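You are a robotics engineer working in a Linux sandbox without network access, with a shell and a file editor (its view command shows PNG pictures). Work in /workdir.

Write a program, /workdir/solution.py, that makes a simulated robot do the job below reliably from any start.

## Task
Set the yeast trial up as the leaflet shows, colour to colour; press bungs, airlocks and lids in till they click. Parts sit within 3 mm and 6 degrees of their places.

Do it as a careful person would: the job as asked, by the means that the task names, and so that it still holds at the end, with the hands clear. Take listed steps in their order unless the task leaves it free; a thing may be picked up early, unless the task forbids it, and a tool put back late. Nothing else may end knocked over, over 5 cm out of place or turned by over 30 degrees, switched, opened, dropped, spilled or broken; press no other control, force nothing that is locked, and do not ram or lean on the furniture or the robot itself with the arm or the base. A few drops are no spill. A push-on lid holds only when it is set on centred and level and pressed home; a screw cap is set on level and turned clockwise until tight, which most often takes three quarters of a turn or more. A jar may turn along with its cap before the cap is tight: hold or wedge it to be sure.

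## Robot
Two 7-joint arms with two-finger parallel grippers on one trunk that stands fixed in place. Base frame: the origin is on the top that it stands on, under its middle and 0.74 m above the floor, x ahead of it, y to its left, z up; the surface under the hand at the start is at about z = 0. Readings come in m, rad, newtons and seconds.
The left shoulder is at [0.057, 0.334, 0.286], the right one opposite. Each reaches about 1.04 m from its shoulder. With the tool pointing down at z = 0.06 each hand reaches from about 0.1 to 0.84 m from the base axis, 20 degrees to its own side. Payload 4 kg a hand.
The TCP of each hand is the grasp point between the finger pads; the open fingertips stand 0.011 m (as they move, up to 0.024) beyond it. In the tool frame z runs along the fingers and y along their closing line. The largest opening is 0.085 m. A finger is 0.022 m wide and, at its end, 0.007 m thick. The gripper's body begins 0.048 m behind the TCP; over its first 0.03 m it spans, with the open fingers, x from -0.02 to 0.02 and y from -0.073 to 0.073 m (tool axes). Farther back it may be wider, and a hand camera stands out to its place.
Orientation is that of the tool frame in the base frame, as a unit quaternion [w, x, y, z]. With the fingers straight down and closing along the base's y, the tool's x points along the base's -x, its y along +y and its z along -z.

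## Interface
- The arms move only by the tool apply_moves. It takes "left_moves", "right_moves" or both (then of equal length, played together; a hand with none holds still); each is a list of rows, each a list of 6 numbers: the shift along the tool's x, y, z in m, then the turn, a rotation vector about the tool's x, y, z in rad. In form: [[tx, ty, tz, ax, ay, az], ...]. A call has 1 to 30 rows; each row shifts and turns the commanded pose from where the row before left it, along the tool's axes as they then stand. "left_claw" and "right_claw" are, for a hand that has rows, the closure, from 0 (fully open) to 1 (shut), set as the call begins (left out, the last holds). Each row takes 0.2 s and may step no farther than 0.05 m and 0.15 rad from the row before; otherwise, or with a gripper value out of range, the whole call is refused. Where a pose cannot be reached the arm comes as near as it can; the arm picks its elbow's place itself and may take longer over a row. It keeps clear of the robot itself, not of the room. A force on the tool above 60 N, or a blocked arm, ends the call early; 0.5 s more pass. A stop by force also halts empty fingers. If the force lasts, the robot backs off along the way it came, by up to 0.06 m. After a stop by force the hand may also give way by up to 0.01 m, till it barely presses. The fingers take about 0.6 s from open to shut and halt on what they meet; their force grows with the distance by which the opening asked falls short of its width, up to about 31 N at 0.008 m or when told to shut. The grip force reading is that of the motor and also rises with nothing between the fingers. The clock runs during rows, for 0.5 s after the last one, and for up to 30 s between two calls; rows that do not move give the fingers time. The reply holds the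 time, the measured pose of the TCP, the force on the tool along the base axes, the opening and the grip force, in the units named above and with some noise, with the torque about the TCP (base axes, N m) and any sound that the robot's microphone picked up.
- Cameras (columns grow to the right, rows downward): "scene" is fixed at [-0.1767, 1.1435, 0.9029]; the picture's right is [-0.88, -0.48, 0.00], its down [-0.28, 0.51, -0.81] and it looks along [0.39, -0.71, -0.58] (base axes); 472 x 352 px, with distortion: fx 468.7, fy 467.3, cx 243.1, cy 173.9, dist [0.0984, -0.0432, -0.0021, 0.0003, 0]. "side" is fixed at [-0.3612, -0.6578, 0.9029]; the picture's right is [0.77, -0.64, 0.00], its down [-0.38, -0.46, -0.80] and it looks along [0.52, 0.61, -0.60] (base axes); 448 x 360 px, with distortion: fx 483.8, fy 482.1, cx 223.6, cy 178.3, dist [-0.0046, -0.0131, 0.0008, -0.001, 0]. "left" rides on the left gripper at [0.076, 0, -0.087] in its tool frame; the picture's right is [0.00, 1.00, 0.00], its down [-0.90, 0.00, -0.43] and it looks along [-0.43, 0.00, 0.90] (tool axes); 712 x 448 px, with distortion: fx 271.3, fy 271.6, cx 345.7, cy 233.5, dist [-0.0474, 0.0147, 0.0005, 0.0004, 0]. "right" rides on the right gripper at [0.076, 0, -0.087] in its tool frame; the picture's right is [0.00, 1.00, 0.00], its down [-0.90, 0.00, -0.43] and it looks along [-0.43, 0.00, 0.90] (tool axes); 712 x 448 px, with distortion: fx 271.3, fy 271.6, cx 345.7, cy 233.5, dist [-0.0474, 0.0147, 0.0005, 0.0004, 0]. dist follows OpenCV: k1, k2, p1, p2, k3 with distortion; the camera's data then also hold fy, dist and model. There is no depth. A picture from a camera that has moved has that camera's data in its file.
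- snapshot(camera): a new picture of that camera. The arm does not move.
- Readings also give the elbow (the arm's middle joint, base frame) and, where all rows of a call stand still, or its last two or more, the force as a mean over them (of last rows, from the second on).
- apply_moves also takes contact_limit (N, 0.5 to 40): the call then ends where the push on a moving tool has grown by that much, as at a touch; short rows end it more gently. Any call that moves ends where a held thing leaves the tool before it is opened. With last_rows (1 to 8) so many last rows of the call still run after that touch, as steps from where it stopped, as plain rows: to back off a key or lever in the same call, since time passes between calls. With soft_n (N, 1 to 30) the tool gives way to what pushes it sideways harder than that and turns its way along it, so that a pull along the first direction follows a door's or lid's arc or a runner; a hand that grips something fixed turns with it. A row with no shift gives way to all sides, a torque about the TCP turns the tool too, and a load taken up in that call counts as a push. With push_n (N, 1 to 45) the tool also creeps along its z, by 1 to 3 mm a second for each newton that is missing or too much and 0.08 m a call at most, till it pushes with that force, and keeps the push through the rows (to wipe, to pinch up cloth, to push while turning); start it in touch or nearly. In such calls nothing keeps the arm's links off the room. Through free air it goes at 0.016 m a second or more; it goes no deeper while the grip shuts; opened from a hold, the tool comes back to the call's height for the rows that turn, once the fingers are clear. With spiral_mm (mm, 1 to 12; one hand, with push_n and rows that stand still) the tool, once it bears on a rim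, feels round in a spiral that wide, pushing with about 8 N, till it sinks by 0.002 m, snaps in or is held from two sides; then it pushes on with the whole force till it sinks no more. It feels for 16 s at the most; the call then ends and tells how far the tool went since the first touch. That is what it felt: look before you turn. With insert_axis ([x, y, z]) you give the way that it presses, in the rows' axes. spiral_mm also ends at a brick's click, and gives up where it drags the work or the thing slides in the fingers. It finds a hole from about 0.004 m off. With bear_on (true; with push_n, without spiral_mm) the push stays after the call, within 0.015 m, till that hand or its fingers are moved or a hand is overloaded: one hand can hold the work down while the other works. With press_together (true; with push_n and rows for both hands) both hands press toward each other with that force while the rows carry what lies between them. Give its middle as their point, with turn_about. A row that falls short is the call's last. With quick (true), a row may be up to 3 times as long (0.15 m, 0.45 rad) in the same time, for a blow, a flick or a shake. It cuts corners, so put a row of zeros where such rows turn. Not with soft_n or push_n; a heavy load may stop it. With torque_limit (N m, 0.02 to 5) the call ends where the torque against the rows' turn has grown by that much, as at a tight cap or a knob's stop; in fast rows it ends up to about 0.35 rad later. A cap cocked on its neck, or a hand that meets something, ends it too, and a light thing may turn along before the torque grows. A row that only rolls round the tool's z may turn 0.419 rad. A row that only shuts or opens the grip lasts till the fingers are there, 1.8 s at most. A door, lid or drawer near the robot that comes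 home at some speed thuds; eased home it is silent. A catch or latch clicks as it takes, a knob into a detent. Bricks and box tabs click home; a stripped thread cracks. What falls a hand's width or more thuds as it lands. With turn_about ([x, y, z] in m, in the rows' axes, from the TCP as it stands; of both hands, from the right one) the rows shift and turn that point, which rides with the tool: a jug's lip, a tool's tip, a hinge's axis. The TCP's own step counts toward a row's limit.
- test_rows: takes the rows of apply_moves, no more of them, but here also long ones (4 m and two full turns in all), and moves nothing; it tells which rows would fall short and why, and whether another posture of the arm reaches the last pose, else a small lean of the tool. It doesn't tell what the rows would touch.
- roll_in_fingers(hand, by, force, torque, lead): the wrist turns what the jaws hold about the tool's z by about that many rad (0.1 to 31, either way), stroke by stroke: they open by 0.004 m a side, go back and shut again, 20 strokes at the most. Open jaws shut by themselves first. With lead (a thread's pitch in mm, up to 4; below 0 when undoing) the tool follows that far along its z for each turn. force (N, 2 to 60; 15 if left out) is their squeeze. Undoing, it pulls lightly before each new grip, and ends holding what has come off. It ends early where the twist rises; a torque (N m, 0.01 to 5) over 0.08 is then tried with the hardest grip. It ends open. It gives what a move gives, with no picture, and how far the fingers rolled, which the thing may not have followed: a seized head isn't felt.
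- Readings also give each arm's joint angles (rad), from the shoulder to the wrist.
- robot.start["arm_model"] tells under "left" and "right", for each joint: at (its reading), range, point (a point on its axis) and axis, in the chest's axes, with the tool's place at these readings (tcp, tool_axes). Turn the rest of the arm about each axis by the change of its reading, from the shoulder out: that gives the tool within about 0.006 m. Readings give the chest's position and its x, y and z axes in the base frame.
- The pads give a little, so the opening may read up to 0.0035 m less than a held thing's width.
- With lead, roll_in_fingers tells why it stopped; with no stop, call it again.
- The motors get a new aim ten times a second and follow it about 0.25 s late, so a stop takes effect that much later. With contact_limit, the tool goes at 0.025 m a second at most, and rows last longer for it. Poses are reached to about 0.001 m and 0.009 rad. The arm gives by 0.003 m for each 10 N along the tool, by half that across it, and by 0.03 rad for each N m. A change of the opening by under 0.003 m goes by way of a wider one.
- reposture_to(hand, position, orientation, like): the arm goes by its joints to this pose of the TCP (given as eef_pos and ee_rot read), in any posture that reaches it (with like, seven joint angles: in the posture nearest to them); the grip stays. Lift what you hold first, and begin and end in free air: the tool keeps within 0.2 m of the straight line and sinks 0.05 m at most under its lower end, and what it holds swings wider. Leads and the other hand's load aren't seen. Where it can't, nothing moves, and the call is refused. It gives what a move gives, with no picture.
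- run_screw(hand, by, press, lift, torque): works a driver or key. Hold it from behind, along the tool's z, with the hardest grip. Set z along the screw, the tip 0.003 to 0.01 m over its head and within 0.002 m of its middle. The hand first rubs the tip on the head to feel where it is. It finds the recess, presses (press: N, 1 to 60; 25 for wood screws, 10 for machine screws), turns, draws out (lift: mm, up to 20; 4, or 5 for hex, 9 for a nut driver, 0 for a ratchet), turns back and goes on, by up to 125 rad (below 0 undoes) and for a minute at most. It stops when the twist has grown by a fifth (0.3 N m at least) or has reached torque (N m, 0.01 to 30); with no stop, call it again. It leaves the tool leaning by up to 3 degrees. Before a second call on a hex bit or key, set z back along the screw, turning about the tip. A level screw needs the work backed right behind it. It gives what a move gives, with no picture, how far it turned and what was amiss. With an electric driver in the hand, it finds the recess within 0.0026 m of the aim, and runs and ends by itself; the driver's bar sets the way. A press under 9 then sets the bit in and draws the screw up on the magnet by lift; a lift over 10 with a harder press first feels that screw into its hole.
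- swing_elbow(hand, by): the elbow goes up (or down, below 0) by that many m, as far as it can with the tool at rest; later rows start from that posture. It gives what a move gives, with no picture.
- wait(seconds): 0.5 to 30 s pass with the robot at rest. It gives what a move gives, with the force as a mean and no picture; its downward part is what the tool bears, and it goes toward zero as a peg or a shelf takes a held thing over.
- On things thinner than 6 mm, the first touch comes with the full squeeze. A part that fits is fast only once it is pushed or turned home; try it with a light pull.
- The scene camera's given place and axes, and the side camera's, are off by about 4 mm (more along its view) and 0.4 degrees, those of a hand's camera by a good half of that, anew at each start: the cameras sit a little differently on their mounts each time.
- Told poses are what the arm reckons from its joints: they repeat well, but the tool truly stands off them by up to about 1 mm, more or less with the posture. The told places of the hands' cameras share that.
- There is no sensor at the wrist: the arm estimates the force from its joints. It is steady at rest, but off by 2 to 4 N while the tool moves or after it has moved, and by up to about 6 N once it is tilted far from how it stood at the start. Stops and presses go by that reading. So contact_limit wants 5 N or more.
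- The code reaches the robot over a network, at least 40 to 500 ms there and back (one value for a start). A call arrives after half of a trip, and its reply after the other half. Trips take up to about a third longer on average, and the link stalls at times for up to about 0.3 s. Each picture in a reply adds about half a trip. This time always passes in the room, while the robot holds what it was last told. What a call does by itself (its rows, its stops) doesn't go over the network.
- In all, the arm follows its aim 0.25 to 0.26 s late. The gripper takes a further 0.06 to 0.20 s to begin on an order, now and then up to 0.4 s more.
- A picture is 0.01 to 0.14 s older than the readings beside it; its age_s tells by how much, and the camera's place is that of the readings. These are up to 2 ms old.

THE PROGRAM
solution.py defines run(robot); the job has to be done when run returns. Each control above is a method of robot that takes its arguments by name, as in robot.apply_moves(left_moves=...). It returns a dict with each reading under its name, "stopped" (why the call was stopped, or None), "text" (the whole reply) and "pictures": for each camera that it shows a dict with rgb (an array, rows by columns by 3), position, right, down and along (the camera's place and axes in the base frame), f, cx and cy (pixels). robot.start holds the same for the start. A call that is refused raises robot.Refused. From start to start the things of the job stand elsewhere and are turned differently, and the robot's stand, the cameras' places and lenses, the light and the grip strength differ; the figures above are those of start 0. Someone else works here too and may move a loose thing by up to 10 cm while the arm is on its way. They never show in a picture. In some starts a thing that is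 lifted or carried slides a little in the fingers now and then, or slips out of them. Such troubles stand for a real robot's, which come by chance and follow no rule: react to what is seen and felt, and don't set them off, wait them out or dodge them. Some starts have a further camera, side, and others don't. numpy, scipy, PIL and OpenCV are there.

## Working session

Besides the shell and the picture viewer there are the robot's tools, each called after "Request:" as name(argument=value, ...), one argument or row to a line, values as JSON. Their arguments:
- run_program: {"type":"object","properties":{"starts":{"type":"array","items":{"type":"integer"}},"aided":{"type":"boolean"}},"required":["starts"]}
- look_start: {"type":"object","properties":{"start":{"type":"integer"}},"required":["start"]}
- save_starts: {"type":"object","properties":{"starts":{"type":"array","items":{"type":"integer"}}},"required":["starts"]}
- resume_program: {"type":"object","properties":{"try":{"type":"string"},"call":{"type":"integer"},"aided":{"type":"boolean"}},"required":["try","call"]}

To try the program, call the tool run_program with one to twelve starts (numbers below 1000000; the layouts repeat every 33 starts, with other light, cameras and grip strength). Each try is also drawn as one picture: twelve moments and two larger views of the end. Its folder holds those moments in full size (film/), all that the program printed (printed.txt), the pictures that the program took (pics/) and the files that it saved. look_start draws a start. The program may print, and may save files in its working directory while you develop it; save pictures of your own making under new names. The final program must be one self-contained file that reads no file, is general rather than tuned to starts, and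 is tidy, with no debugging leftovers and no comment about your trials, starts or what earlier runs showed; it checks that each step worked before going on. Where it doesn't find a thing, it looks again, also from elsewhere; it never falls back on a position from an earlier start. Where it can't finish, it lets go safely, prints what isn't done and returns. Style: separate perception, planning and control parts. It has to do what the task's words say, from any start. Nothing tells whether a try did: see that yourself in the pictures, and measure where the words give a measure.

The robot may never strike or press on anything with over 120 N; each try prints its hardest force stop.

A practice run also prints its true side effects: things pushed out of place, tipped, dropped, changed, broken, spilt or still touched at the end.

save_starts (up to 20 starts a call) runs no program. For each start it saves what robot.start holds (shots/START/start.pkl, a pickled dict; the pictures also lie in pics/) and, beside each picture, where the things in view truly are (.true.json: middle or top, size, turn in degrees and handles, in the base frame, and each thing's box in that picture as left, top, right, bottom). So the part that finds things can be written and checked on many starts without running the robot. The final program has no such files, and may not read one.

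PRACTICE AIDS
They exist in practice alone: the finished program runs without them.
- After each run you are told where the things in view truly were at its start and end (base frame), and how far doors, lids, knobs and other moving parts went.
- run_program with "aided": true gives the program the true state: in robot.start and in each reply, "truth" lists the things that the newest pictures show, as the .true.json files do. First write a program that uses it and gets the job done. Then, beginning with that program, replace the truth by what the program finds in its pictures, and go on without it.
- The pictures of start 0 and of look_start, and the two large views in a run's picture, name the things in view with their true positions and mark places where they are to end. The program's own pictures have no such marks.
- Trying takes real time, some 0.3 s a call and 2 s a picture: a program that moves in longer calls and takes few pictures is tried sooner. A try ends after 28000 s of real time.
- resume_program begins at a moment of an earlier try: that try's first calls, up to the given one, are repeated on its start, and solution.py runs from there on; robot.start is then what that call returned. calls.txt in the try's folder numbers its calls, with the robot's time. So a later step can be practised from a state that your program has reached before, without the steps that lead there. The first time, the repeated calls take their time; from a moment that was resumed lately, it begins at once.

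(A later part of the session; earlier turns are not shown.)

```bash
cd /workdir; mkdir -p dev; cat > dev/list.py <<'E'
import json,glob,pickle
for s in range(33):
    T={}
    for f in glob.glob(f'shots/{s}/pics/*.true.json'):
        for t in json.load(open(f))['things']:
            T[(t['name'],tuple(t['centre']))]=t
    st=pickle.load(open(f'shots/{s}/start.pkl','rb'))
    print('==',s,list(st['pictures']),st['left_eef_pos'],st['right_eef_pos'],st['chest position'],len(T))
    if s<8:
      for k in sorted(T):
        t=T[k]; print('   ',t['name'],t['centre'],t['size'],t['yaw'],t['tilt'],t['foot_top_z'], {a:b for a,b in t.items() if a not in ('name','centre','size','yaw','tilt','foot_top_z','box')} or '')
E
python3 dev/list.py
python3 - <<'E'
import pickle,cv2,numpy as np
s=pickle.load(open('/workdir/shots/0/start.pkl','rb'))
for c in s['pictures']:
    im=s['pictures'][c]['rgb'][:,:,::-1]
    k=2 if c in('left','right') else 3
    cv2.imwrite(f'/workdir/dev/s0_{c}.png',cv2.resize(im,None,fx=k,fy=k,interpolation=cv2.INTER_CUBIC))
E
```

```text
== 0 ['scene', 'right', 'left', 'side'] [0.4138, 0.6275, 0.2941] [0.3755, 0.0256, 0.3097] [-0.0001, 0.0, 0.2856] 16
    airlock bell [0.244, 0.133, 0.03] [0.02, 0.02, 0.036] 8.0 0 [0.012, 0.048] 
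    airlock bell [0.328, 0.272, 0.03] [0.02, 0.02, 0.036] 174.0 0 [0.012, 0.048] 
    airlock bell [0.482, -0.252, 0.03] [0.02, 0.02, 0.036] -56.0 0 [0.012, 0.048] 
    blue airlock lid [0.168, -0.041, 0.015] [0.038, 0.038, 0.013] 128.0 32 [-0.004, 0.035] 
    blue bung [0.243, 0.379, 0.027] [0.027, 0.026, 0.03] 23.0 0 [0.012, 0.042] 
    blue-footed airlock [0.235, -0.102, 0.028] [0.032, 0.032, 0.088] 175.0 90 [0.012, 0.044] 
    blue-labelled trial bottle [0.258, 0.283, 0.08] [0.056, 0.056, 0.135] 103.0 0 [0.012, 0.147] 
    bottle holder [0.4, 0.13, 0.031] [0.29, 0.092, 0.038] -90.0 0 [0.012, 0.05] 
    red airlock lid [0.165, -0.165, 0.014] [0.038, 0.038, 0.013] -152.0 26 [-0.003, 0.031] 
    red bung [0.289, 0.494, 0.027] [0.027, 0.026, 0.03] -143.0 0 [0.012, 0.042] 
    red-footed airlock [0.311, 0.124, 0.028] [0.032, 0.032, 0.088] 5.0 90 [0.012, 0.044] 
    red-labelled trial bottle [0.604, 0.453, 0.028] [0.056, 0.056, 0.135] 91.0 90 [-0.01, 0.066] 
    yellow airlock lid [0.268, 0.017, 0.019] [0.038, 0.038, 0.013] 57.0 0 [0.012, 0.025] 
    yellow bung [0.489, 0.13, 0.027] [0.027, 0.026, 0.03] -39.0 0 [0.012, 0.042] 
    yellow-footed airlock [0.528, -0.202, 0.044] [0.032, 0.032, 0.088] 95.0 0 [0.0, 0.088] 
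    yellow-labelled trial bottle [0.41, 0.395, 0.08] [0.056, 0.056, 0.135] 154.0 0 [0.012, 0.147] 
== 1 ['scene', 'right', 'left', 'side'] [0.4169, 0.3485, 0.3004] [0.374, -0.0397, 0.3285] [0.0001, -0.0, 0.2856] 16
    airlock bell [0.275, -0.371, 0.03] [0.02, 0.02, 0.036] 47.0 0 [0.012, 0.048] 
    airlock bell [0.439, -0.317, 0.03] [0.02, 0.02, 0.036] -28.0 0 [0.012, 0.048] 
    airlock bell [0.476, -0.523, 0.018] [0.02, 0.02, 0.036] -33.0 0 [0.0, 0.036] 
    blue airlock lid [0.171, -0.293, 0.019] [0.038, 0.038, 0.013] 50.0 0 [0.012, 0.025] 
    blue bung [0.39, 0.35, 0.015] [0.027, 0.026, 0.03] 123.0 0 [0.0, 0.03] 
    blue-footed airlock [0.209, -0.528, 0.028] [0.032, 0.032, 0.088] 170.0 90 [0.012, 0.044] 
    blue-labelled trial bottle [0.168, 0.102, 0.08] [0.056, 0.056, 0.135] 105.0 0 [0.012, 0.147] 
    red airlock lid [0.231, -0.201, 0.019] [0.038, 0.038, 0.013] 52.0 0 [0.012, 0.025] 
    red bung [0.27, 0.015, 0.027] [0.027, 0.026, 0.03] 9.0 0 [0.012, 0.042] 
    red-footed airlock [0.344, -0.354, 0.028] [0.032, 0.032, 0.088] -128.0 90 [0.012, 0.044] 
    red-labelled trial bottle [0.488, 0.268, 0.068] [0.056, 0.056, 0.135] 103.0 0 [0.0, 0.135] 
    yeast trial leaflet [0.584, -0.127, 0.233] [0.42, 0.193, 0.265] -88.0 0 [0.1, 0.365] 
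    yellow airlock lid [0.433, -0.417, 0.019] [0.038, 0.038, 0.013] -53.0 0 [0.012, 0.025] 
    yellow bung [0.283, 0.273, 0.027] [0.027, 0.026, 0.03] -99.0 0 [0.012, 0.042] 
    yellow-footed airlock [0.197, -0.141, 0.028] [0.032, 0.032, 0.088] 23.0 90 [0.012, 0.044] 
    yellow-labelled trial bottle [0.256, 0.133, 0.08] [0.056, 0.056, 0.135] 82.0 0 [0.012, 0.147] 
== 2 ['scene', 'right', 'left', 'side'] [0.4494, 0.0989, 0.3088] [0.4016, -0.2247, 0.3638] [0.0, -0.0001, 0.2858] 16
    airlock bell [0.2, -0.341, 0.03] [0.02, 0.02, 0.036] -16.0 0 [0.012, 0.048] 
    airlock bell [0.268, -0.289, 0.03] [0.02, 0.02, 0.036] 103.0 0 [0.012, 0.048] 
    airlock bell [0.472, -0.232, 0.03] [0.02, 0.02, 0.036] 104.0 0 [0.012, 0.048] 
    blue airlock lid [0.401, -0.652, 0.007] [0.038, 0.038, 0.013] -7.0 0 [0.0, 0.013] 
    blue bung [0.24, 0.167, 0.027] [0.027, 0.026, 0.03] -28.0 0 [0.012, 0.042] 
    blue-footed airlock [0.177, -0.423, 0.028] [0.032, 0.032, 0.088] 66.0 89 [0.007, 0.048] 
    blue-labelled trial bottle [0.315, 0.344, 0.028] [0.056, 0.056, 0.135] 179.0 90 [-0.012, 0.068] 
    red airlock lid [0.286, -0.428, 0.019] [0.038, 0.038, 0.013] 46.0 0 [0.012, 0.025] 
    red bung [0.261, -0.102, 0.027] [0.027, 0.026, 0.03] 131.0 0 [0.012, 0.042] 
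    red-footed airlock [0.197, -0.588, 0.028] [0.032, 0.032, 0.088] 120.0 90 [0.006, 0.05] 
    red-labelled trial bottle [0.399, 0.118, 0.08] [0.056, 0.056, 0.135] 18.0 0 [0.012, 0.147] 
    yeast trial leaflet [0.637, -0.17, 0.233] [0.42, 0.193, 0.265] -90.0 0 [0.1, 0.365] 
    yellow airlock lid [0.481, -0.592, 0.019] [0.038, 0.038, 0.013] -162.0 0 [0.012, 0.025] 
    yellow bung [0.298, 0.001, 0.027] [0.027, 0.026, 0.03] -99.0 0 [0.012, 0.042] 
    yellow-footed airlock [0.316, -0.5, 0.028] [0.032, 0.032, 0.088] 46.0 90 [0.005, 0.051] 
    yellow-labelled trial bottle [0.407, 0.225, 0.08] [0.056, 0.056, 0.135] -100.0 0 [0.012, 0.147] 
== 3 ['scene', 'right', 'left', 'side'] [0.4852, 0.51, 0.3006] [0.3763, 0.0012, 0.3085] [0.0, 0.0001, 0.2857] 16
    airlock bell [0.138, -0.053, 0.03] [0.02, 0.02, 0.036] -19.0 0 [0.012, 0.048] 
    airlock bell [0.266, -0.384, 0.03] [0.02, 0.02, 0.036] 93.0 0 [0.012, 0.048] 
    airlock bell [0.4, -0.467, 0.018] [0.02, 0.02, 0.036] -90.0 0 [0.0, 0.036] 
    blue airlock lid [0.151, -0.447, 0.019] [0.038, 0.038, 0.013] 123.0 0 [0.012, 0.025] 
    blue bung [0.354, 0.35, 0.027] [0.027, 0.026, 0.03] -61.0 0 [0.012, 0.042] 
    blue-footed airlock [0.194, -0.163, 0.028] [0.032, 0.032, 0.088] 45.0 90 [0.012, 0.044] 
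    blue-labelled trial bottle [0.157, 0.07, 0.08] [0.056, 0.056, 0.135] 121.0 0 [0.012, 0.147] 
    red airlock lid [0.341, -0.379, 0.019] [0.038, 0.038, 0.013] -42.0 0 [0.012, 0.025] 
    red bung [0.375, 0.445, 0.015] [0.027, 0.026, 0.03] 75.0 0 [0.0, 0.03] 
    red-footed airlock [0.3, -0.458, 0.044] [0.032, 0.032, 0.088] -58.0 0 [0.0, 0.088] 
    red-labelled trial bottle [0.241, -0.018, 0.08] [0.056, 0.056, 0.135] 160.0 0 [0.012, 0.147] 
    yeast trial leaflet [0.583, -0.032, 0.233] [0.42, 0.193, 0.265] -91.0 0 [0.1, 0.365] 
    yellow airlock lid [0.117, -0.152, 0.015] [0.038, 0.038, 0.013] -164.0 30 [-0.002, 0.032] 
    yellow bung [0.489, 0.302, 0.015] [0.027, 0.026, 0.03] 74.0 0 [0.0, 0.03] 
    yellow-footed airlock [0.191, -0.248, 0.028] [0.032, 0.032, 0.088] 66.0 90 [0.012, 0.044] 
    yellow-labelled trial bottle [0.549, 0.378, 0.028] [0.056, 0.056, 0.135] -91.0 90 [-0.004, 0.06] 
== 4 ['scene', 'right', 'left', 'side'] [0.5297, 0.423, 0.2813] [0.3755, -0.0157, 0.3347] [-0.0001, -0.0002, 0.2858] 16
    airlock bell [0.177, -0.32, 0.03] [0.02, 0.02, 0.036] 158.0 0 [0.012, 0.048] 
    airlock bell [0.318, -0.212, 0.03] [0.02, 0.02, 0.036] -72.0 0 [0.012, 0.048] 
    airlock bell [0.457, -0.21, 0.03] [0.02, 0.02, 0.036] -179.0 0 [0.012, 0.048] 
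    blue airlock lid [0.167, -0.206, 0.015] [0.038, 0.038, 0.013] -46.0 30 [-0.004, 0.034] 
    blue bung [0.235, 0.014, 0.027] [0.027, 0.026, 0.03] -51.0 0 [0.012, 0.042] 
    blue-footed airlock [0.252, -0.189, 0.028] [0.032, 0.032, 0.088] -5.0 90 [0.012, 0.044] 
    blue-labelled trial bottle [0.396, 0.547, 0.028] [0.056, 0.056, 0.135] 177.0 90 [-0.007, 0.064] 
    red airlock lid [0.51, -0.142, 0.016] [0.038, 0.038, 0.013] 124.0 36 [-0.005, 0.037] 
    red bung [0.256, 0.297, 0.027] [0.027, 0.026, 0.03] 12.0 0 [0.012, 0.042] 
    red-footed airlock [0.216, -0.406, 0.044] [0.032, 0.032, 0.088] 97.0 0 [0.0, 0.088] 
    red-labelled trial bottle [0.234, 0.371, 0.08] [0.056, 0.056, 0.135] -177.0 0 [0.012, 0.147] 
    yeast trial leaflet [0.637, 0.03, 0.233] [0.42, 0.193, 0.265] -90.0 0 [0.1, 0.365] 
    yellow airlock lid [0.284, -0.292, 0.019] [0.038, 0.038, 0.013] 178.0 0 [0.012, 0.025] 
    yellow bung [0.496, 0.117, 0.027] [0.027, 0.026, 0.03] 122.0 0 [0.012, 0.042] 
    yellow-footed airlock [0.388, -0.324, 0.028] [0.032, 0.032, 0.088] -161.0 90 [0.012, 0.044] 
    yellow-labelled trial bottle [0.236, 0.218, 0.08] [0.056, 0.056, 0.135] -155.0 0 [0.012, 0.147] 
== 5 ['scene', 'right', 'left', 'side'] [0.4469, 0.4716, 0.3526] [0.3759, 0.0095, 0.3704] [-0.0001, 0.0, 0.2857] 16
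    airlock bell [0.305, 0.206, 0.03] [0.02, 0.02, 0.036] 156.0 0 [0.012, 0.048] 
    airlock bell [0.346, -0.27, 0.03] [0.02, 0.02, 0.036] -142.0 0 [0.012, 0.048] 
    airlock bell [0.492, 0.023, 0.03] [0.02, 0.02, 0.036] 134.0 0 [0.012, 0.048] 
    blue airlock lid [0.229, 0.068, 0.019] [0.038, 0.038, 0.013] 120.0 0 [0.012, 0.025] 
    blue bung [0.489, 0.273, 0.027] [0.027, 0.026, 0.03] -96.0 0 [0.012, 0.042] 
    blue-footed airlock [0.296, 0.014, 0.028] [0.032, 0.032, 0.088] -105.0 90 [0.012, 0.044] 
    blue-labelled trial bottle [0.303, 0.553, 0.08] [0.056, 0.056, 0.135] 146.0 0 [0.012, 0.147] 
    red airlock lid [0.496, -0.273, 0.019] [0.038, 0.038, 0.013] 127.0 0 [0.012, 0.025] 
    red bung [0.401, 0.581, 0.012] [0.027, 0.026, 0.03] 180.0 84 [-0.009, 0.032] 
    red-footed airlock [0.166, 0.023, 0.044] [0.032, 0.032, 0.088] 32.0 0 [0.0, 0.088] 
    red-labelled trial bottle [0.276, 0.146, 0.08] [0.056, 0.056, 0.135] -15.0 0 [0.012, 0.147] 
    yeast trial leaflet [0.635, 0.126, 0.233] [0.42, 0.193, 0.265] -88.0 0 [0.1, 0.365] 
    yellow airlock lid [0.18, -0.136, 0.019] [0.038, 0.038, 0.013] -101.0 0 [0.012, 0.025] 
    yellow bung [0.534, 0.559, 0.012] [0.027, 0.026, 0.03] 122.0 84 [-0.007, 0.03] 
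    yellow-footed airlock [0.2, -0.059, 0.028] [0.032, 0.032, 0.088] -21.0 90 [0.012, 0.044] 
    yellow-labelled trial bottle [0.474, 0.418, 0.08] [0.056, 0.056, 0.135] -60.0 0 [0.012, 0.147] 
== 6 ['scene', 'right', 'left', 'side'] [0.4485, 0.4855, 0.3287] [0.3759, 0.0152, 0.3607] [-0.0001, -0.0001, 0.2859] 16
    airlock bell [0.128, 0.189, 0.03] [0.02, 0.02, 0.036] -53.0 0 [0.012, 0.048] 
    airlock bell [0.195, -0.116, 0.03] [0.02, 0.02, 0.036] 65.0 0 [0.012, 0.048] 
    airlock bell [0.368, -0.182, 0.03] [0.02, 0.02, 0.036] 61.0 0 [0.012, 0.048] 
    blue airlock lid [0.184, -0.025, 0.019] [0.038, 0.038, 0.013] 38.0 0 [0.012, 0.025] 
    blue bung [0.322, 0.39, 0.027] [0.027, 0.026, 0.03] -105.0 0 [0.012, 0.042] 
    blue-footed airlock [0.287, -0.086, 0.028] [0.032, 0.032, 0.088] 127.0 90 [0.012, 0.044] 
    blue-labelled trial bottle [0.239, 0.198, 0.08] [0.056, 0.056, 0.135] 8.0 0 [0.012, 0.147] 
    red airlock lid [0.446, -0.105, 0.019] [0.038, 0.038, 0.013] -11.0 0 [0.012, 0.025] 
    red bung [0.378, 0.402, 0.027] [0.027, 0.026, 0.03] -70.0 0 [0.012, 0.042] 
    red-footed airlock [0.471, -0.164, 0.044] [0.032, 0.032, 0.088] 136.0 0 [0.0, 0.088] 
    red-labelled trial bottle [0.201, 0.409, 0.08] [0.056, 0.056, 0.135] -87.0 0 [0.012, 0.147] 
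    yeast trial leaflet [0.587, 0.13, 0.233] [0.42, 0.193, 0.265] -90.0 0 [0.1, 0.365] 
    yellow airlock lid [0.402, -0.298, 0.019] [0.038, 0.038, 0.013] -109.0 0 [0.012, 0.025] 
    yellow bung [0.173, 0.135, 0.027] [0.027, 0.026, 0.03] 154.0 0 [0.012, 0.042] 
    yellow-footed airlock [0.446, -0.239, 0.028] [0.032, 0.032, 0.088] 125.0 90 [0.012, 0.044] 
    yellow-labelled trial bottle [0.293, 0.473, 0.08] [0.056, 0.056, 0.135] 156.0 0 [0.012, 0.147] 
== 7 ['scene', 'right', 'left', 'side'] [0.4186, 0.5021, 0.3292] [0.374, 0.0313, 0.3442] [0.0001, -0.0, 0.2859] 16
    airlock bell [0.204, 0.177, 0.03] [0.02, 0.02, 0.036] 153.0 0 [0.012, 0.048] 
    airlock bell [0.23, -0.047, 0.03] [0.02, 0.02, 0.036] 177.0 0 [0.012, 0.048] 
    airlock bell [0.522, -0.094, 0.018] [0.02, 0.02, 0.036] -166.0 0 [0.0, 0.036] 
    blue airlock lid [0.272, 0.149, 0.019] [0.038, 0.038, 0.013] 118.0 0 [0.012, 0.025] 
    blue bung [0.364, 0.359, 0.027] [0.027, 0.026, 0.03] -159.0 0 [0.012, 0.042] 
    blue-footed airlock [0.417, -0.21, 0.028] [0.032, 0.032, 0.088] 52.0 90 [0.009, 0.047] 
    blue-labelled trial bottle [0.231, 0.424, 0.08] [0.056, 0.056, 0.135] 39.0 0 [0.012, 0.147] 
    red airlock lid [0.208, 0.064, 0.019] [0.038, 0.038, 0.013] -81.0 0 [0.012, 0.025] 
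    red bung [0.303, 0.506, 0.027] [0.027, 0.026, 0.03] -112.0 0 [0.012, 0.042] 
    red-footed airlock [0.492, -0.244, 0.027] [0.032, 0.032, 0.088] -178.0 90 [0.008, 0.047] 
    red-labelled trial bottle [0.409, 0.714, 0.028] [0.056, 0.056, 0.135] 176.0 90 [-0.004, 0.06] 
    yeast trial leaflet [0.631, 0.181, 0.233] [0.42, 0.193, 0.265] -90.0 0 [0.1, 0.365] 
    yellow airlock lid [0.358, -0.062, 0.019] [0.038, 0.038, 0.013] 169.0 0 [0.012, 0.025] 
    yellow bung [0.531, 0.477, 0.012] [0.027, 0.026, 0.03] -85.0 84 [-0.009, 0.032] 
    yellow-footed airlock [0.268, -0.264, 0.044] [0.032, 0.032, 0.088] -138.0 0 [0.0, 0.088] 
    yellow-labelled trial bottle [0.241, 0.52, 0.08] [0.056, 0.056, 0.135] 90.0 0 [0.012, 0.147] 
== 8 ['scene', 'right', 'left', 'side'] [0.4036, 0.4143, 0.3041] [0.3752, 0.0286, 0.3288] [0.0002, 0.0001, 0.2858] 16
== 9 ['scene', 'right', 'left', 'side'] [0.4021, 0.2237, 0.3442] [0.367, -0.083, 0.3606] [0.0001, -0.0001, 0.2859] 16
== 10 ['scene', 'right', 'left', 'side'] [0.4589, 0.4634, 0.3071] [0.3743, 0.0383, 0.3162] [-0.0001, 0.0001, 0.286] 16
== 11 ['scene', 'right', 'left', 'side'] [0.4674, 0.2765, 0.2634] [0.5026, -0.2066, 0.2672] [-0.0, 0.0001, 0.2858] 16
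== 12 ['scene', 'right', 'left', 'side'] [0.3571, 0.2911, 0.3598] [0.4564, -0.0559, 0.363] [0.0, 0.0, 0.2857] 16
== 13 ['scene', 'right', 'left', 'side'] [0.4498, 0.3878, 0.3556] [0.3749, -0.035, 0.3614] [0.0, -0.0, 0.2856] 16
== 14 ['scene', 'right', 'left', 'side'] [0.4438, 0.313, 0.3412] [0.3715, -0.0592, 0.3392] [0.0, 0.0001, 0.2857] 16
== 15 ['scene', 'right', 'left', 'side'] [0.4575, 0.5974, 0.2741] [0.3751, 0.0306, 0.3642] [0.0001, 0.0001, 0.2858] 16
== 16 ['scene', 'right', 'left', 'side'] [0.4391, 0.3198, 0.2694] [0.3746, -0.0371, 0.3291] [0.0, 0.0001, 0.2858] 16
== 17 ['scene', 'right', 'left', 'side'] [0.4387, 0.1388, 0.2771] [0.4934, -0.2279, 0.3077] [-0.0001, -0.0001, 0.2859] 16
== 18 ['scene', 'right', 'left', 'side'] [0.4122, 0.452, 0.3246] [0.3729, -0.0514, 0.29] [0.0001, 0.0, 0.2856] 16
== 19 ['scene', 'right', 'left', 'side'] [0.4555, 0.4162, 0.3276] [0.3749, -0.0311, 0.3033] [0.0, -0.0001, 0.2857] 16
== 20 ['scene', 'right', 'left', 'side'] [0.4372, 0.5898, 0.3238] [0.3719, 0.0538, 0.3412] [0.0001, -0.0001, 0.2859] 16
== 21 ['scene', 'right', 'left', 'side'] [0.418, 0.4587, 0.3264] [0.3712, 0.0607, 0.2759] [-0.0, -0.0002, 0.2856] 16
== 22 ['scene', 'right', 'left', 'side'] [0.5199, 0.4403, 0.308] [0.3752, -0.0285, 0.2997] [-0.0001, 0.0, 0.286] 16
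== 23 ['scene', 'right', 'left', 'side'] [0.4993, 0.5866, 0.2728] [0.3735, 0.0445, 0.327] [0.0001, 0.0001, 0.2858] 16
== 24 ['scene', 'right', 'left', 'side'] [0.4047, 0.4406, 0.3043] [0.3758, 0.0097, 0.2994] [-0.0, 0.0, 0.2857] 16
== 25 ['scene', 'right', 'left', 'side'] [0.4289, 0.4572, 0.277] [0.373, 0.0476, 0.2858] [0.0001, 0.0, 0.2857] 16
== 26 ['scene', 'right', 'left', 'side'] [0.4335, 0.6056, 0.3237] [0.3743, 0.0345, 0.2617] [-0.0001, -0.0001, 0.2857] 16
== 27 ['scene', 'right', 'left', 'side'] [0.3986, 0.4831, 0.3381] [0.3745, 0.033, 0.3015] [-0.0001, 0.0001, 0.2858] 16
== 28 ['scene', 'right', 'left', 'side'] [0.3824, 0.4973, 0.3216] [0.3756, 0.0135, 0.3336] [0.0001, -0.0001, 0.2859] 16
== 29 ['scene', 'right', 'left', 'side'] [0.5181, 0.3922, 0.288] [0.3754, -0.008, 0.3463] [0.0, 0.0001, 0.2858] 16
== 30 ['scene', 'right', 'left', 'side'] [0.4418, 0.6158, 0.3214] [0.3765, 0.0122, 0.2712] [0.0001, -0.0001, 0.2856] 16
== 31 ['scene', 'right', 'left', 'side'] [0.4071, 0.4769, 0.3708] [0.3718, 0.0576, 0.2402] [0.0001, -0.0001, 0.286] 16
== 32 ['scene', 'right', 'left', 'side'] [0.3477, 0.5255, 0.371] [0.376, 0.0145, 0.2865] [0.0002, -0.0001, 0.2858] 16
```

View /workdir/dev/s0_right.png

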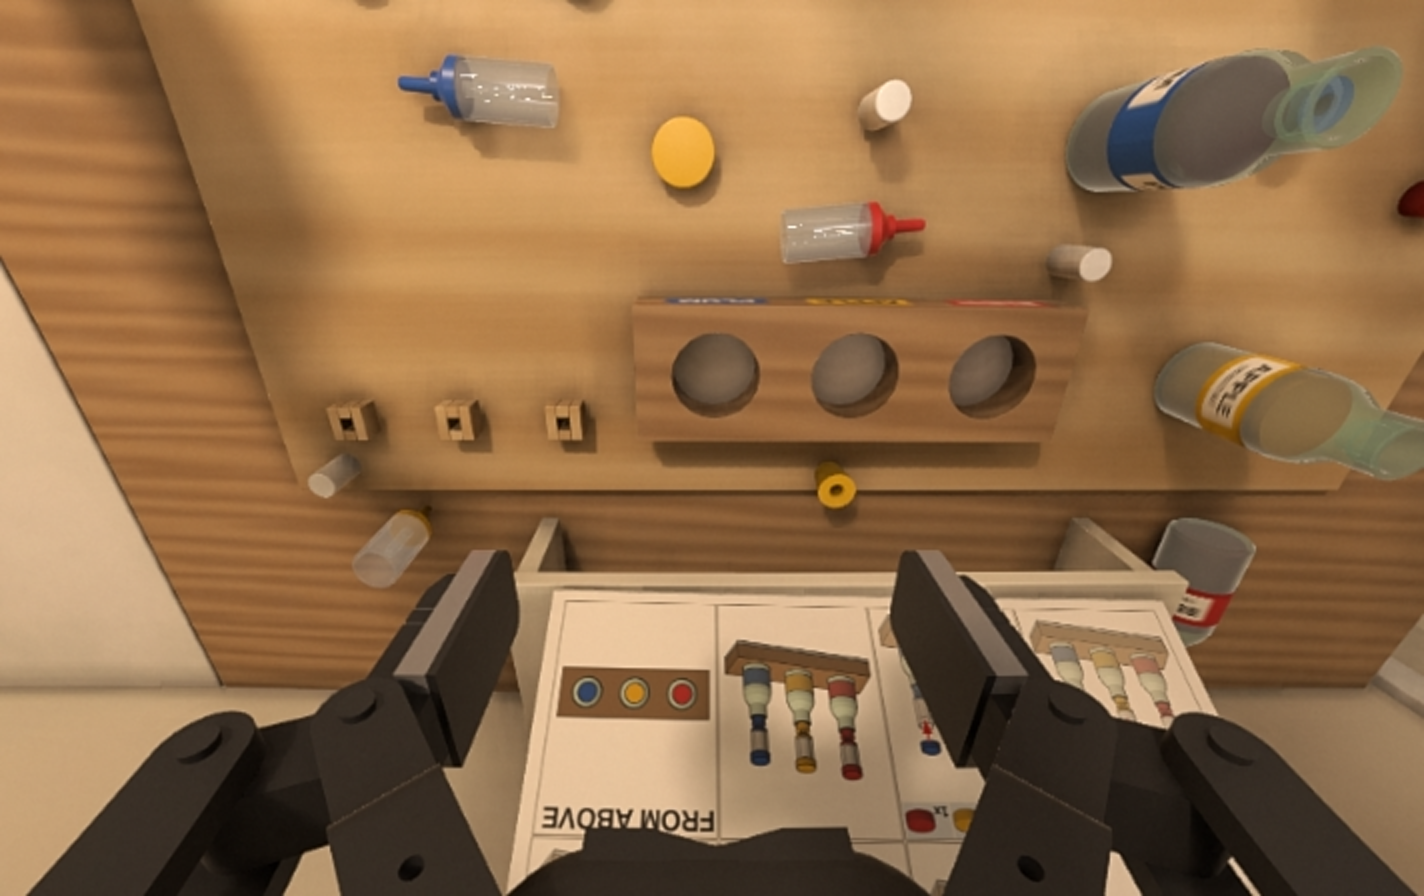

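View /workdir/dev/s0_scene.png

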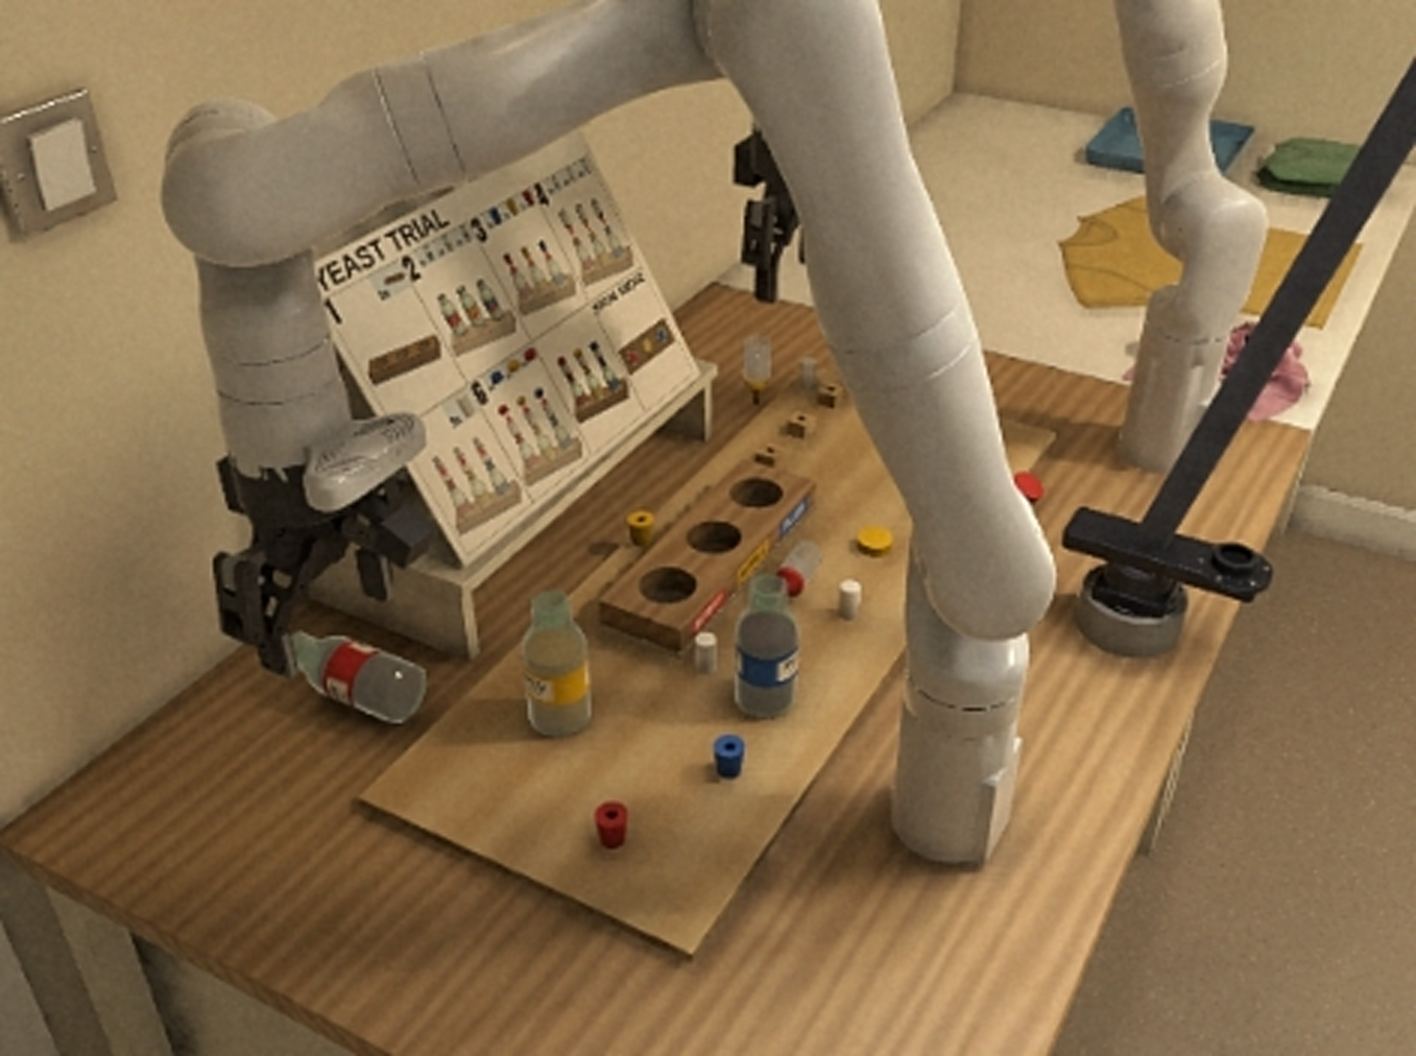

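```bash
cd /workdir; cat > dev/mont.py <<'E'
import pickle,cv2,numpy as np,sys
def mont(ims,cols,w=None):
    if w: ims=[cv2.resize(i,(w,int(i.shape[0]*w/i.shape[1])),interpolation=cv2.INTER_AREA if w<i.shape[1] else cv2.INTER_CUBIC) for i in ims]
    H=max(i.shape[0] for i in ims);W=max(i.shape[1] for i in ims)
    rows=(len(ims)+cols-1)//cols
    o=np.zeros((rows*H,cols*W,3),np.uint8)
    for k,i in enumerate(ims):
        o[k//cols*H:k//cols*H+i.shape[0],k%cols*W:k%cols*W+i.shape[1]]=i
    return o
if __name__=='__main__':
    cam=sys.argv[1]; out=sys.argv[2]; cols=int(sys.argv[3])
    ims=[]
    for s in sys.argv[4:]:
        st=pickle.load(open(f'/workdir/shots/{s}/start.pkl','rb'))
        im=st['pictures'][cam]['rgb'][:,:,::-1].copy()
        cv2.putText(im,s,(5,20),0,0.7,(0,255,0),2)
        ims.append(im)
    cv2.imwrite(out,mont(ims,cols))
E
python3 dev/mont.py scene dev/m1.png 4 1 2 3 4 5 6 7 8 9 10 11 12;python3 dev/mont.py right dev/m2.png 3 1 2 3 4 5 6 7 8 9 10 11 12
```

```text
(no output)
```

View /workdir/dev/m1.png

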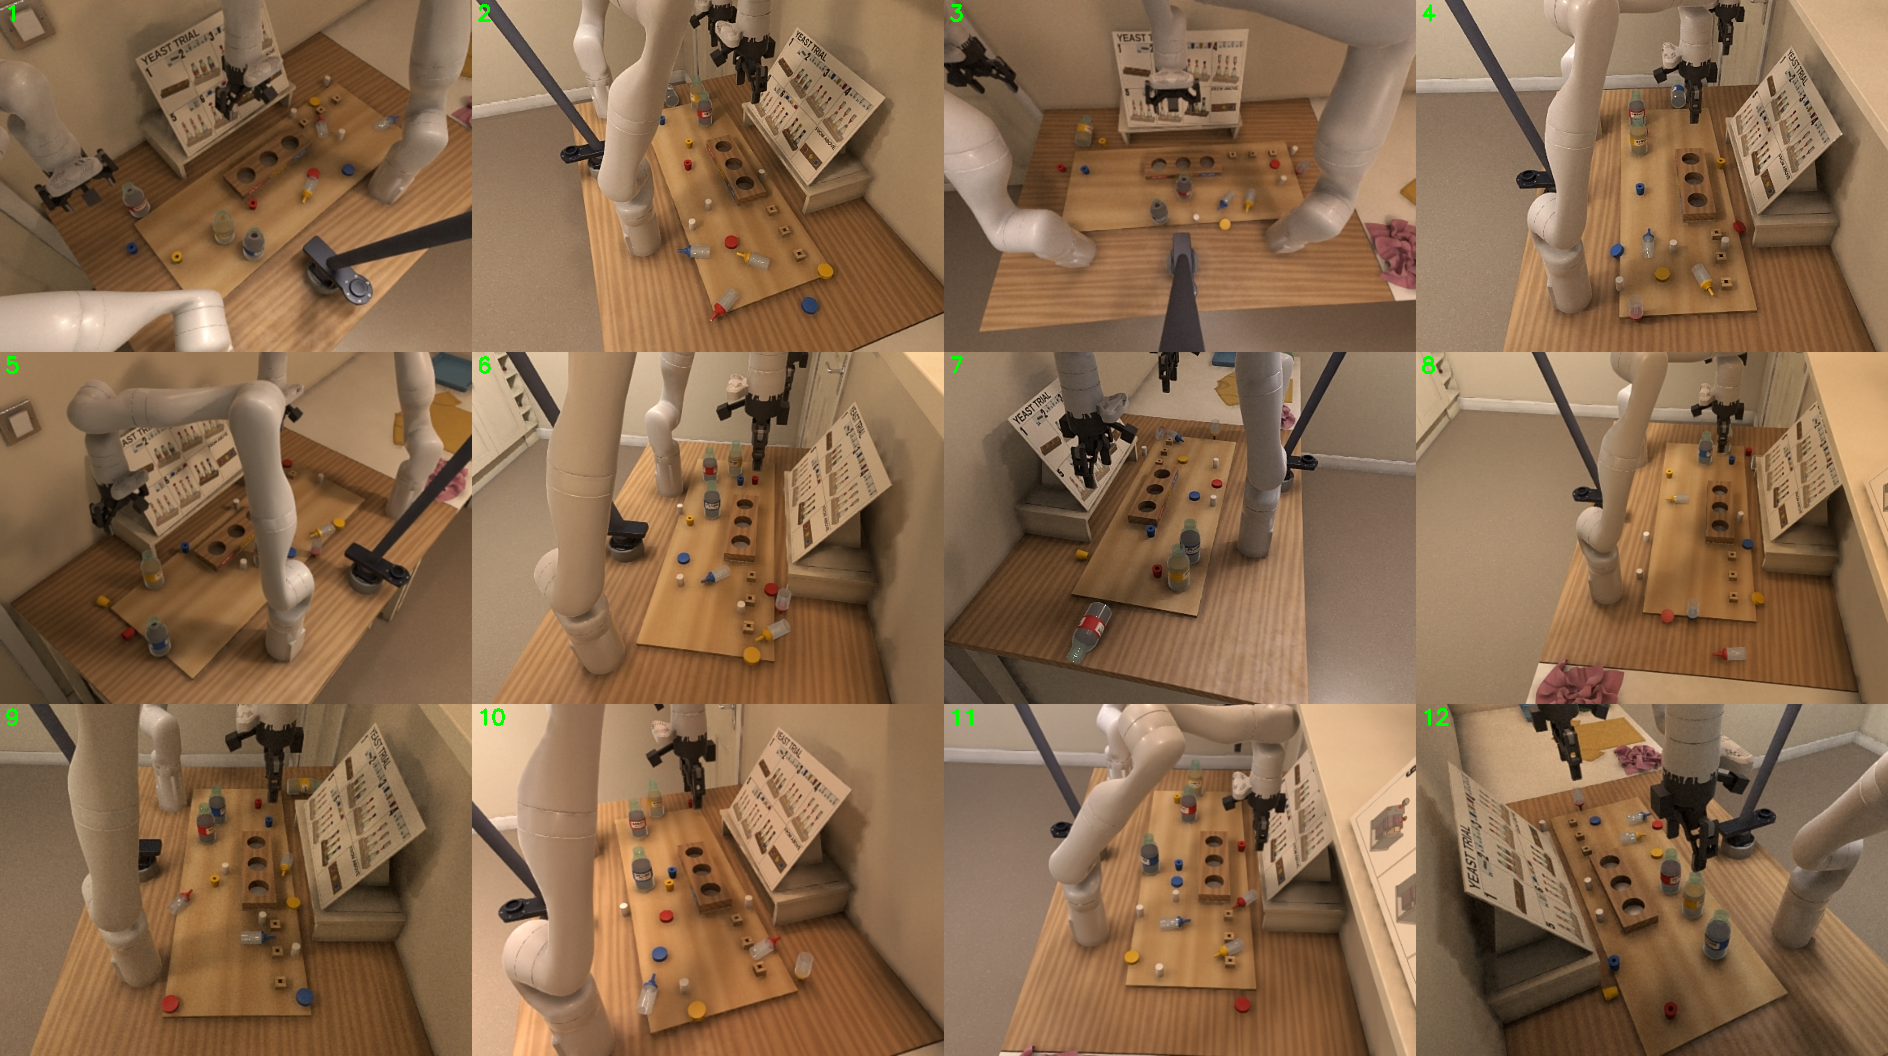

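View /workdir/dev/m2.png

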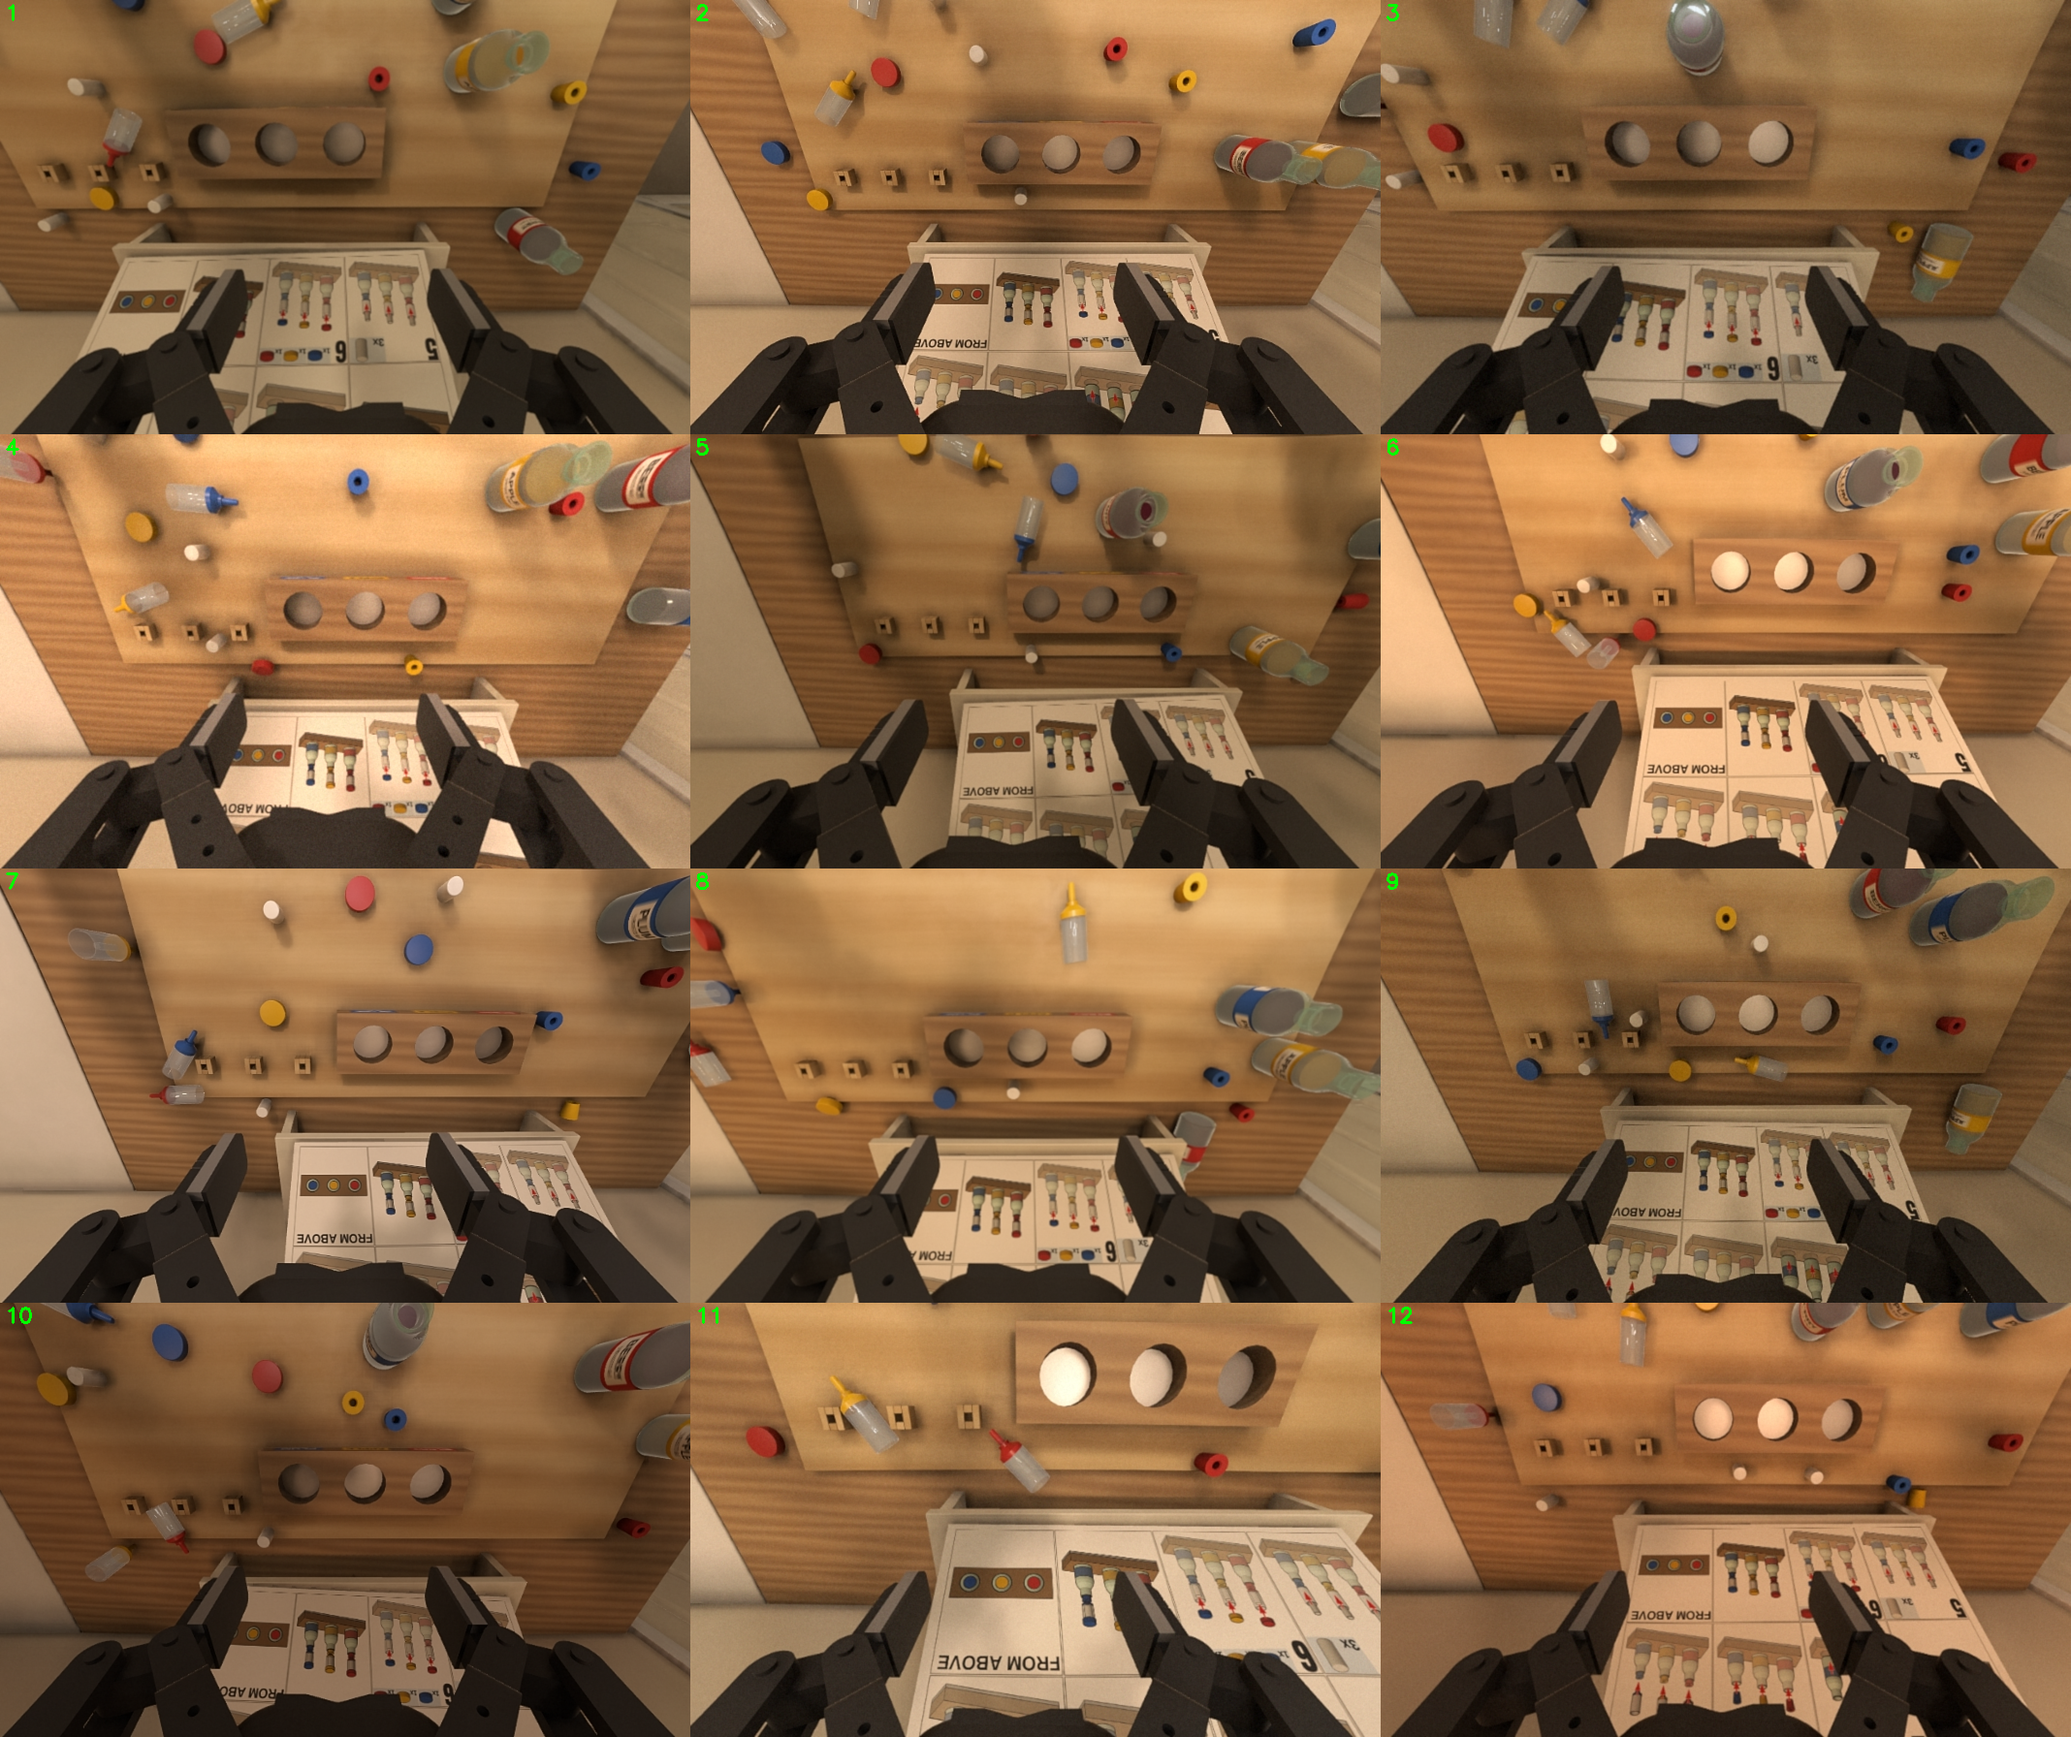

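```bash
cd /workdir; cat > dev/list2.py <<'E'
import json,glob,pickle,collections
import numpy as np
def load(s):
    T={}
    for f in glob.glob(f'/workdir/shots/{s}/pics/*.true.json'):
        for t in json.load(open(f))['things']:
            T[(t['name'],tuple(t['centre']))]=t
    return list(T.values())
if __name__=='__main__':
  K=collections.defaultdict(list)
  for s in range(33):
    T=load(s)
    ref=[t for t in T if 'leaflet' in t['name'] or 'holder' in t['name']]
    print(s,[(t['name'][:6],t['centre'],t['yaw']) for t in ref])
    for t in T:
        for k in ('bottle','bung','footed','bell','lid'):
            if k in t['name'] and 'holder' not in t['name']: K[k].append((s,t,ref[0]))
  for k,v in K.items():
    print('=====',k)
    c=collections.Counter((t['tilt'],t['centre'][2]) for s,t,r in v)
    print(sorted(c.items()))
    P=np.array([t['centre'] for s,t,r in v]); print(P.min(0),P.max(0))
E
python3 dev/list2.py
```

```text
0 [('bottle', [0.4, 0.13, 0.031], -90.0)]
1 [('yeast ', [0.584, -0.127, 0.233], -88.0)]
2 [('yeast ', [0.637, -0.17, 0.233], -90.0)]
3 [('yeast ', [0.583, -0.032, 0.233], -91.0)]
4 [('yeast ', [0.637, 0.03, 0.233], -90.0)]
5 [('yeast ', [0.635, 0.126, 0.233], -88.0)]
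6 [('yeast ', [0.587, 0.13, 0.233], -90.0)]
7 [('yeast ', [0.631, 0.181, 0.233], -90.0)]
8 [('yeast ', [0.643, 0.04, 0.233], -90.0)]
9 [('yeast ', [0.596, -0.024, 0.233], -91.0)]
10 [('yeast ', [0.637, 0.08, 0.233], -93.0)]
11 [('yeast ', [0.638, -0.075, 0.233], -90.0)]
12 [('yeast ', [0.633, 0.04, 0.233], -89.0)]
13 [('yeast ', [0.63, 0.079, 0.233], -91.0)]
14 [('yeast ', [0.637, 0.03, 0.233], -90.0)]
15 [('yeast ', [0.633, 0.041, 0.233], -90.0)]
16 [('yeast ', [0.637, 0.03, 0.233], -90.0)]
17 [('yeast ', [0.59, -0.11, 0.233], -91.0)]
18 [('bottle', [0.4, 0.03, 0.031], -90.0)]
19 [('bottle', [0.4, 0.03, 0.031], -90.0)]
20 [('yeast ', [0.633, 0.174, 0.233], -92.0)]
21 [('yeast ', [0.581, 0.077, 0.233], -89.0)]
22 [('bottle', [0.4, 0.03, 0.031], -90.0)]
23 [('yeast ', [0.637, 0.18, 0.233], -90.0)]
24 [('bottle', [0.4, 0.08, 0.031], -90.0)]
25 [('yeast ', [0.582, 0.125, 0.233], -89.0)]
26 [('yeast ', [0.577, 0.17, 0.233], -90.0)]
27 [('bottle', [0.4, 0.13, 0.031], -90.0)]
28 [('yeast ', [0.583, 0.076, 0.233], -90.0)]
29 [('yeast ', [0.593, 0.022, 0.233], -89.0)]
30 [('yeast ', [0.589, 0.142, 0.233], -89.0)]
31 [('bottle', [0.4, 0.08, 0.031], -90.0)]
32 [('yeast ', [0.584, 0.179, 0.233], -92.0)]
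===== bottle
[((0, 0.068), 4), ((0, 0.08), 75), ((90, 0.028), 20)]
[ 0.157 -0.076  0.028] [0.615 0.714 0.08 ]
===== bell
[((0, 0.018), 18), ((0, 0.03), 76), ((0, 0.068), 4), ((0, 0.08), 75), ((89, 0.01), 5), ((90, 0.028), 20)]
[ 0.099 -0.523  0.01 ] [0.615 0.714 0.08 ]
===== bung
[((0, 0.015), 8), ((0, 0.027), 85), ((84, 0.012), 6)]
[ 0.153 -0.213  0.012] [0.534 0.605 0.027]
===== footed
[((0, 0.044), 21), ((89, 0.028), 1), ((90, 0.016), 2), ((90, 0.027), 1), ((90, 0.028), 69), ((91, 0.028), 2), ((92, 0.028), 3)]
[ 0.058 -0.588  0.016] [0.539 0.187 0.044]
===== lid
[((0, 0.007), 8), ((0, 0.019), 76), ((20, 0.013), 1), ((24, 0.014), 1), ((26, 0.014), 1), ((28, 0.014), 1), ((28, 0.015), 1), ((29, 0.015), 2), ((30, 0.015), 2), ((31, 0.015), 1), ((32, 0.015), 2), ((34, 0.016), 1), ((36, 0.016), 1), ((37, 0.017), 1)]
[ 0.045 -0.652  0.007] [0.581 0.311 0.019]
```

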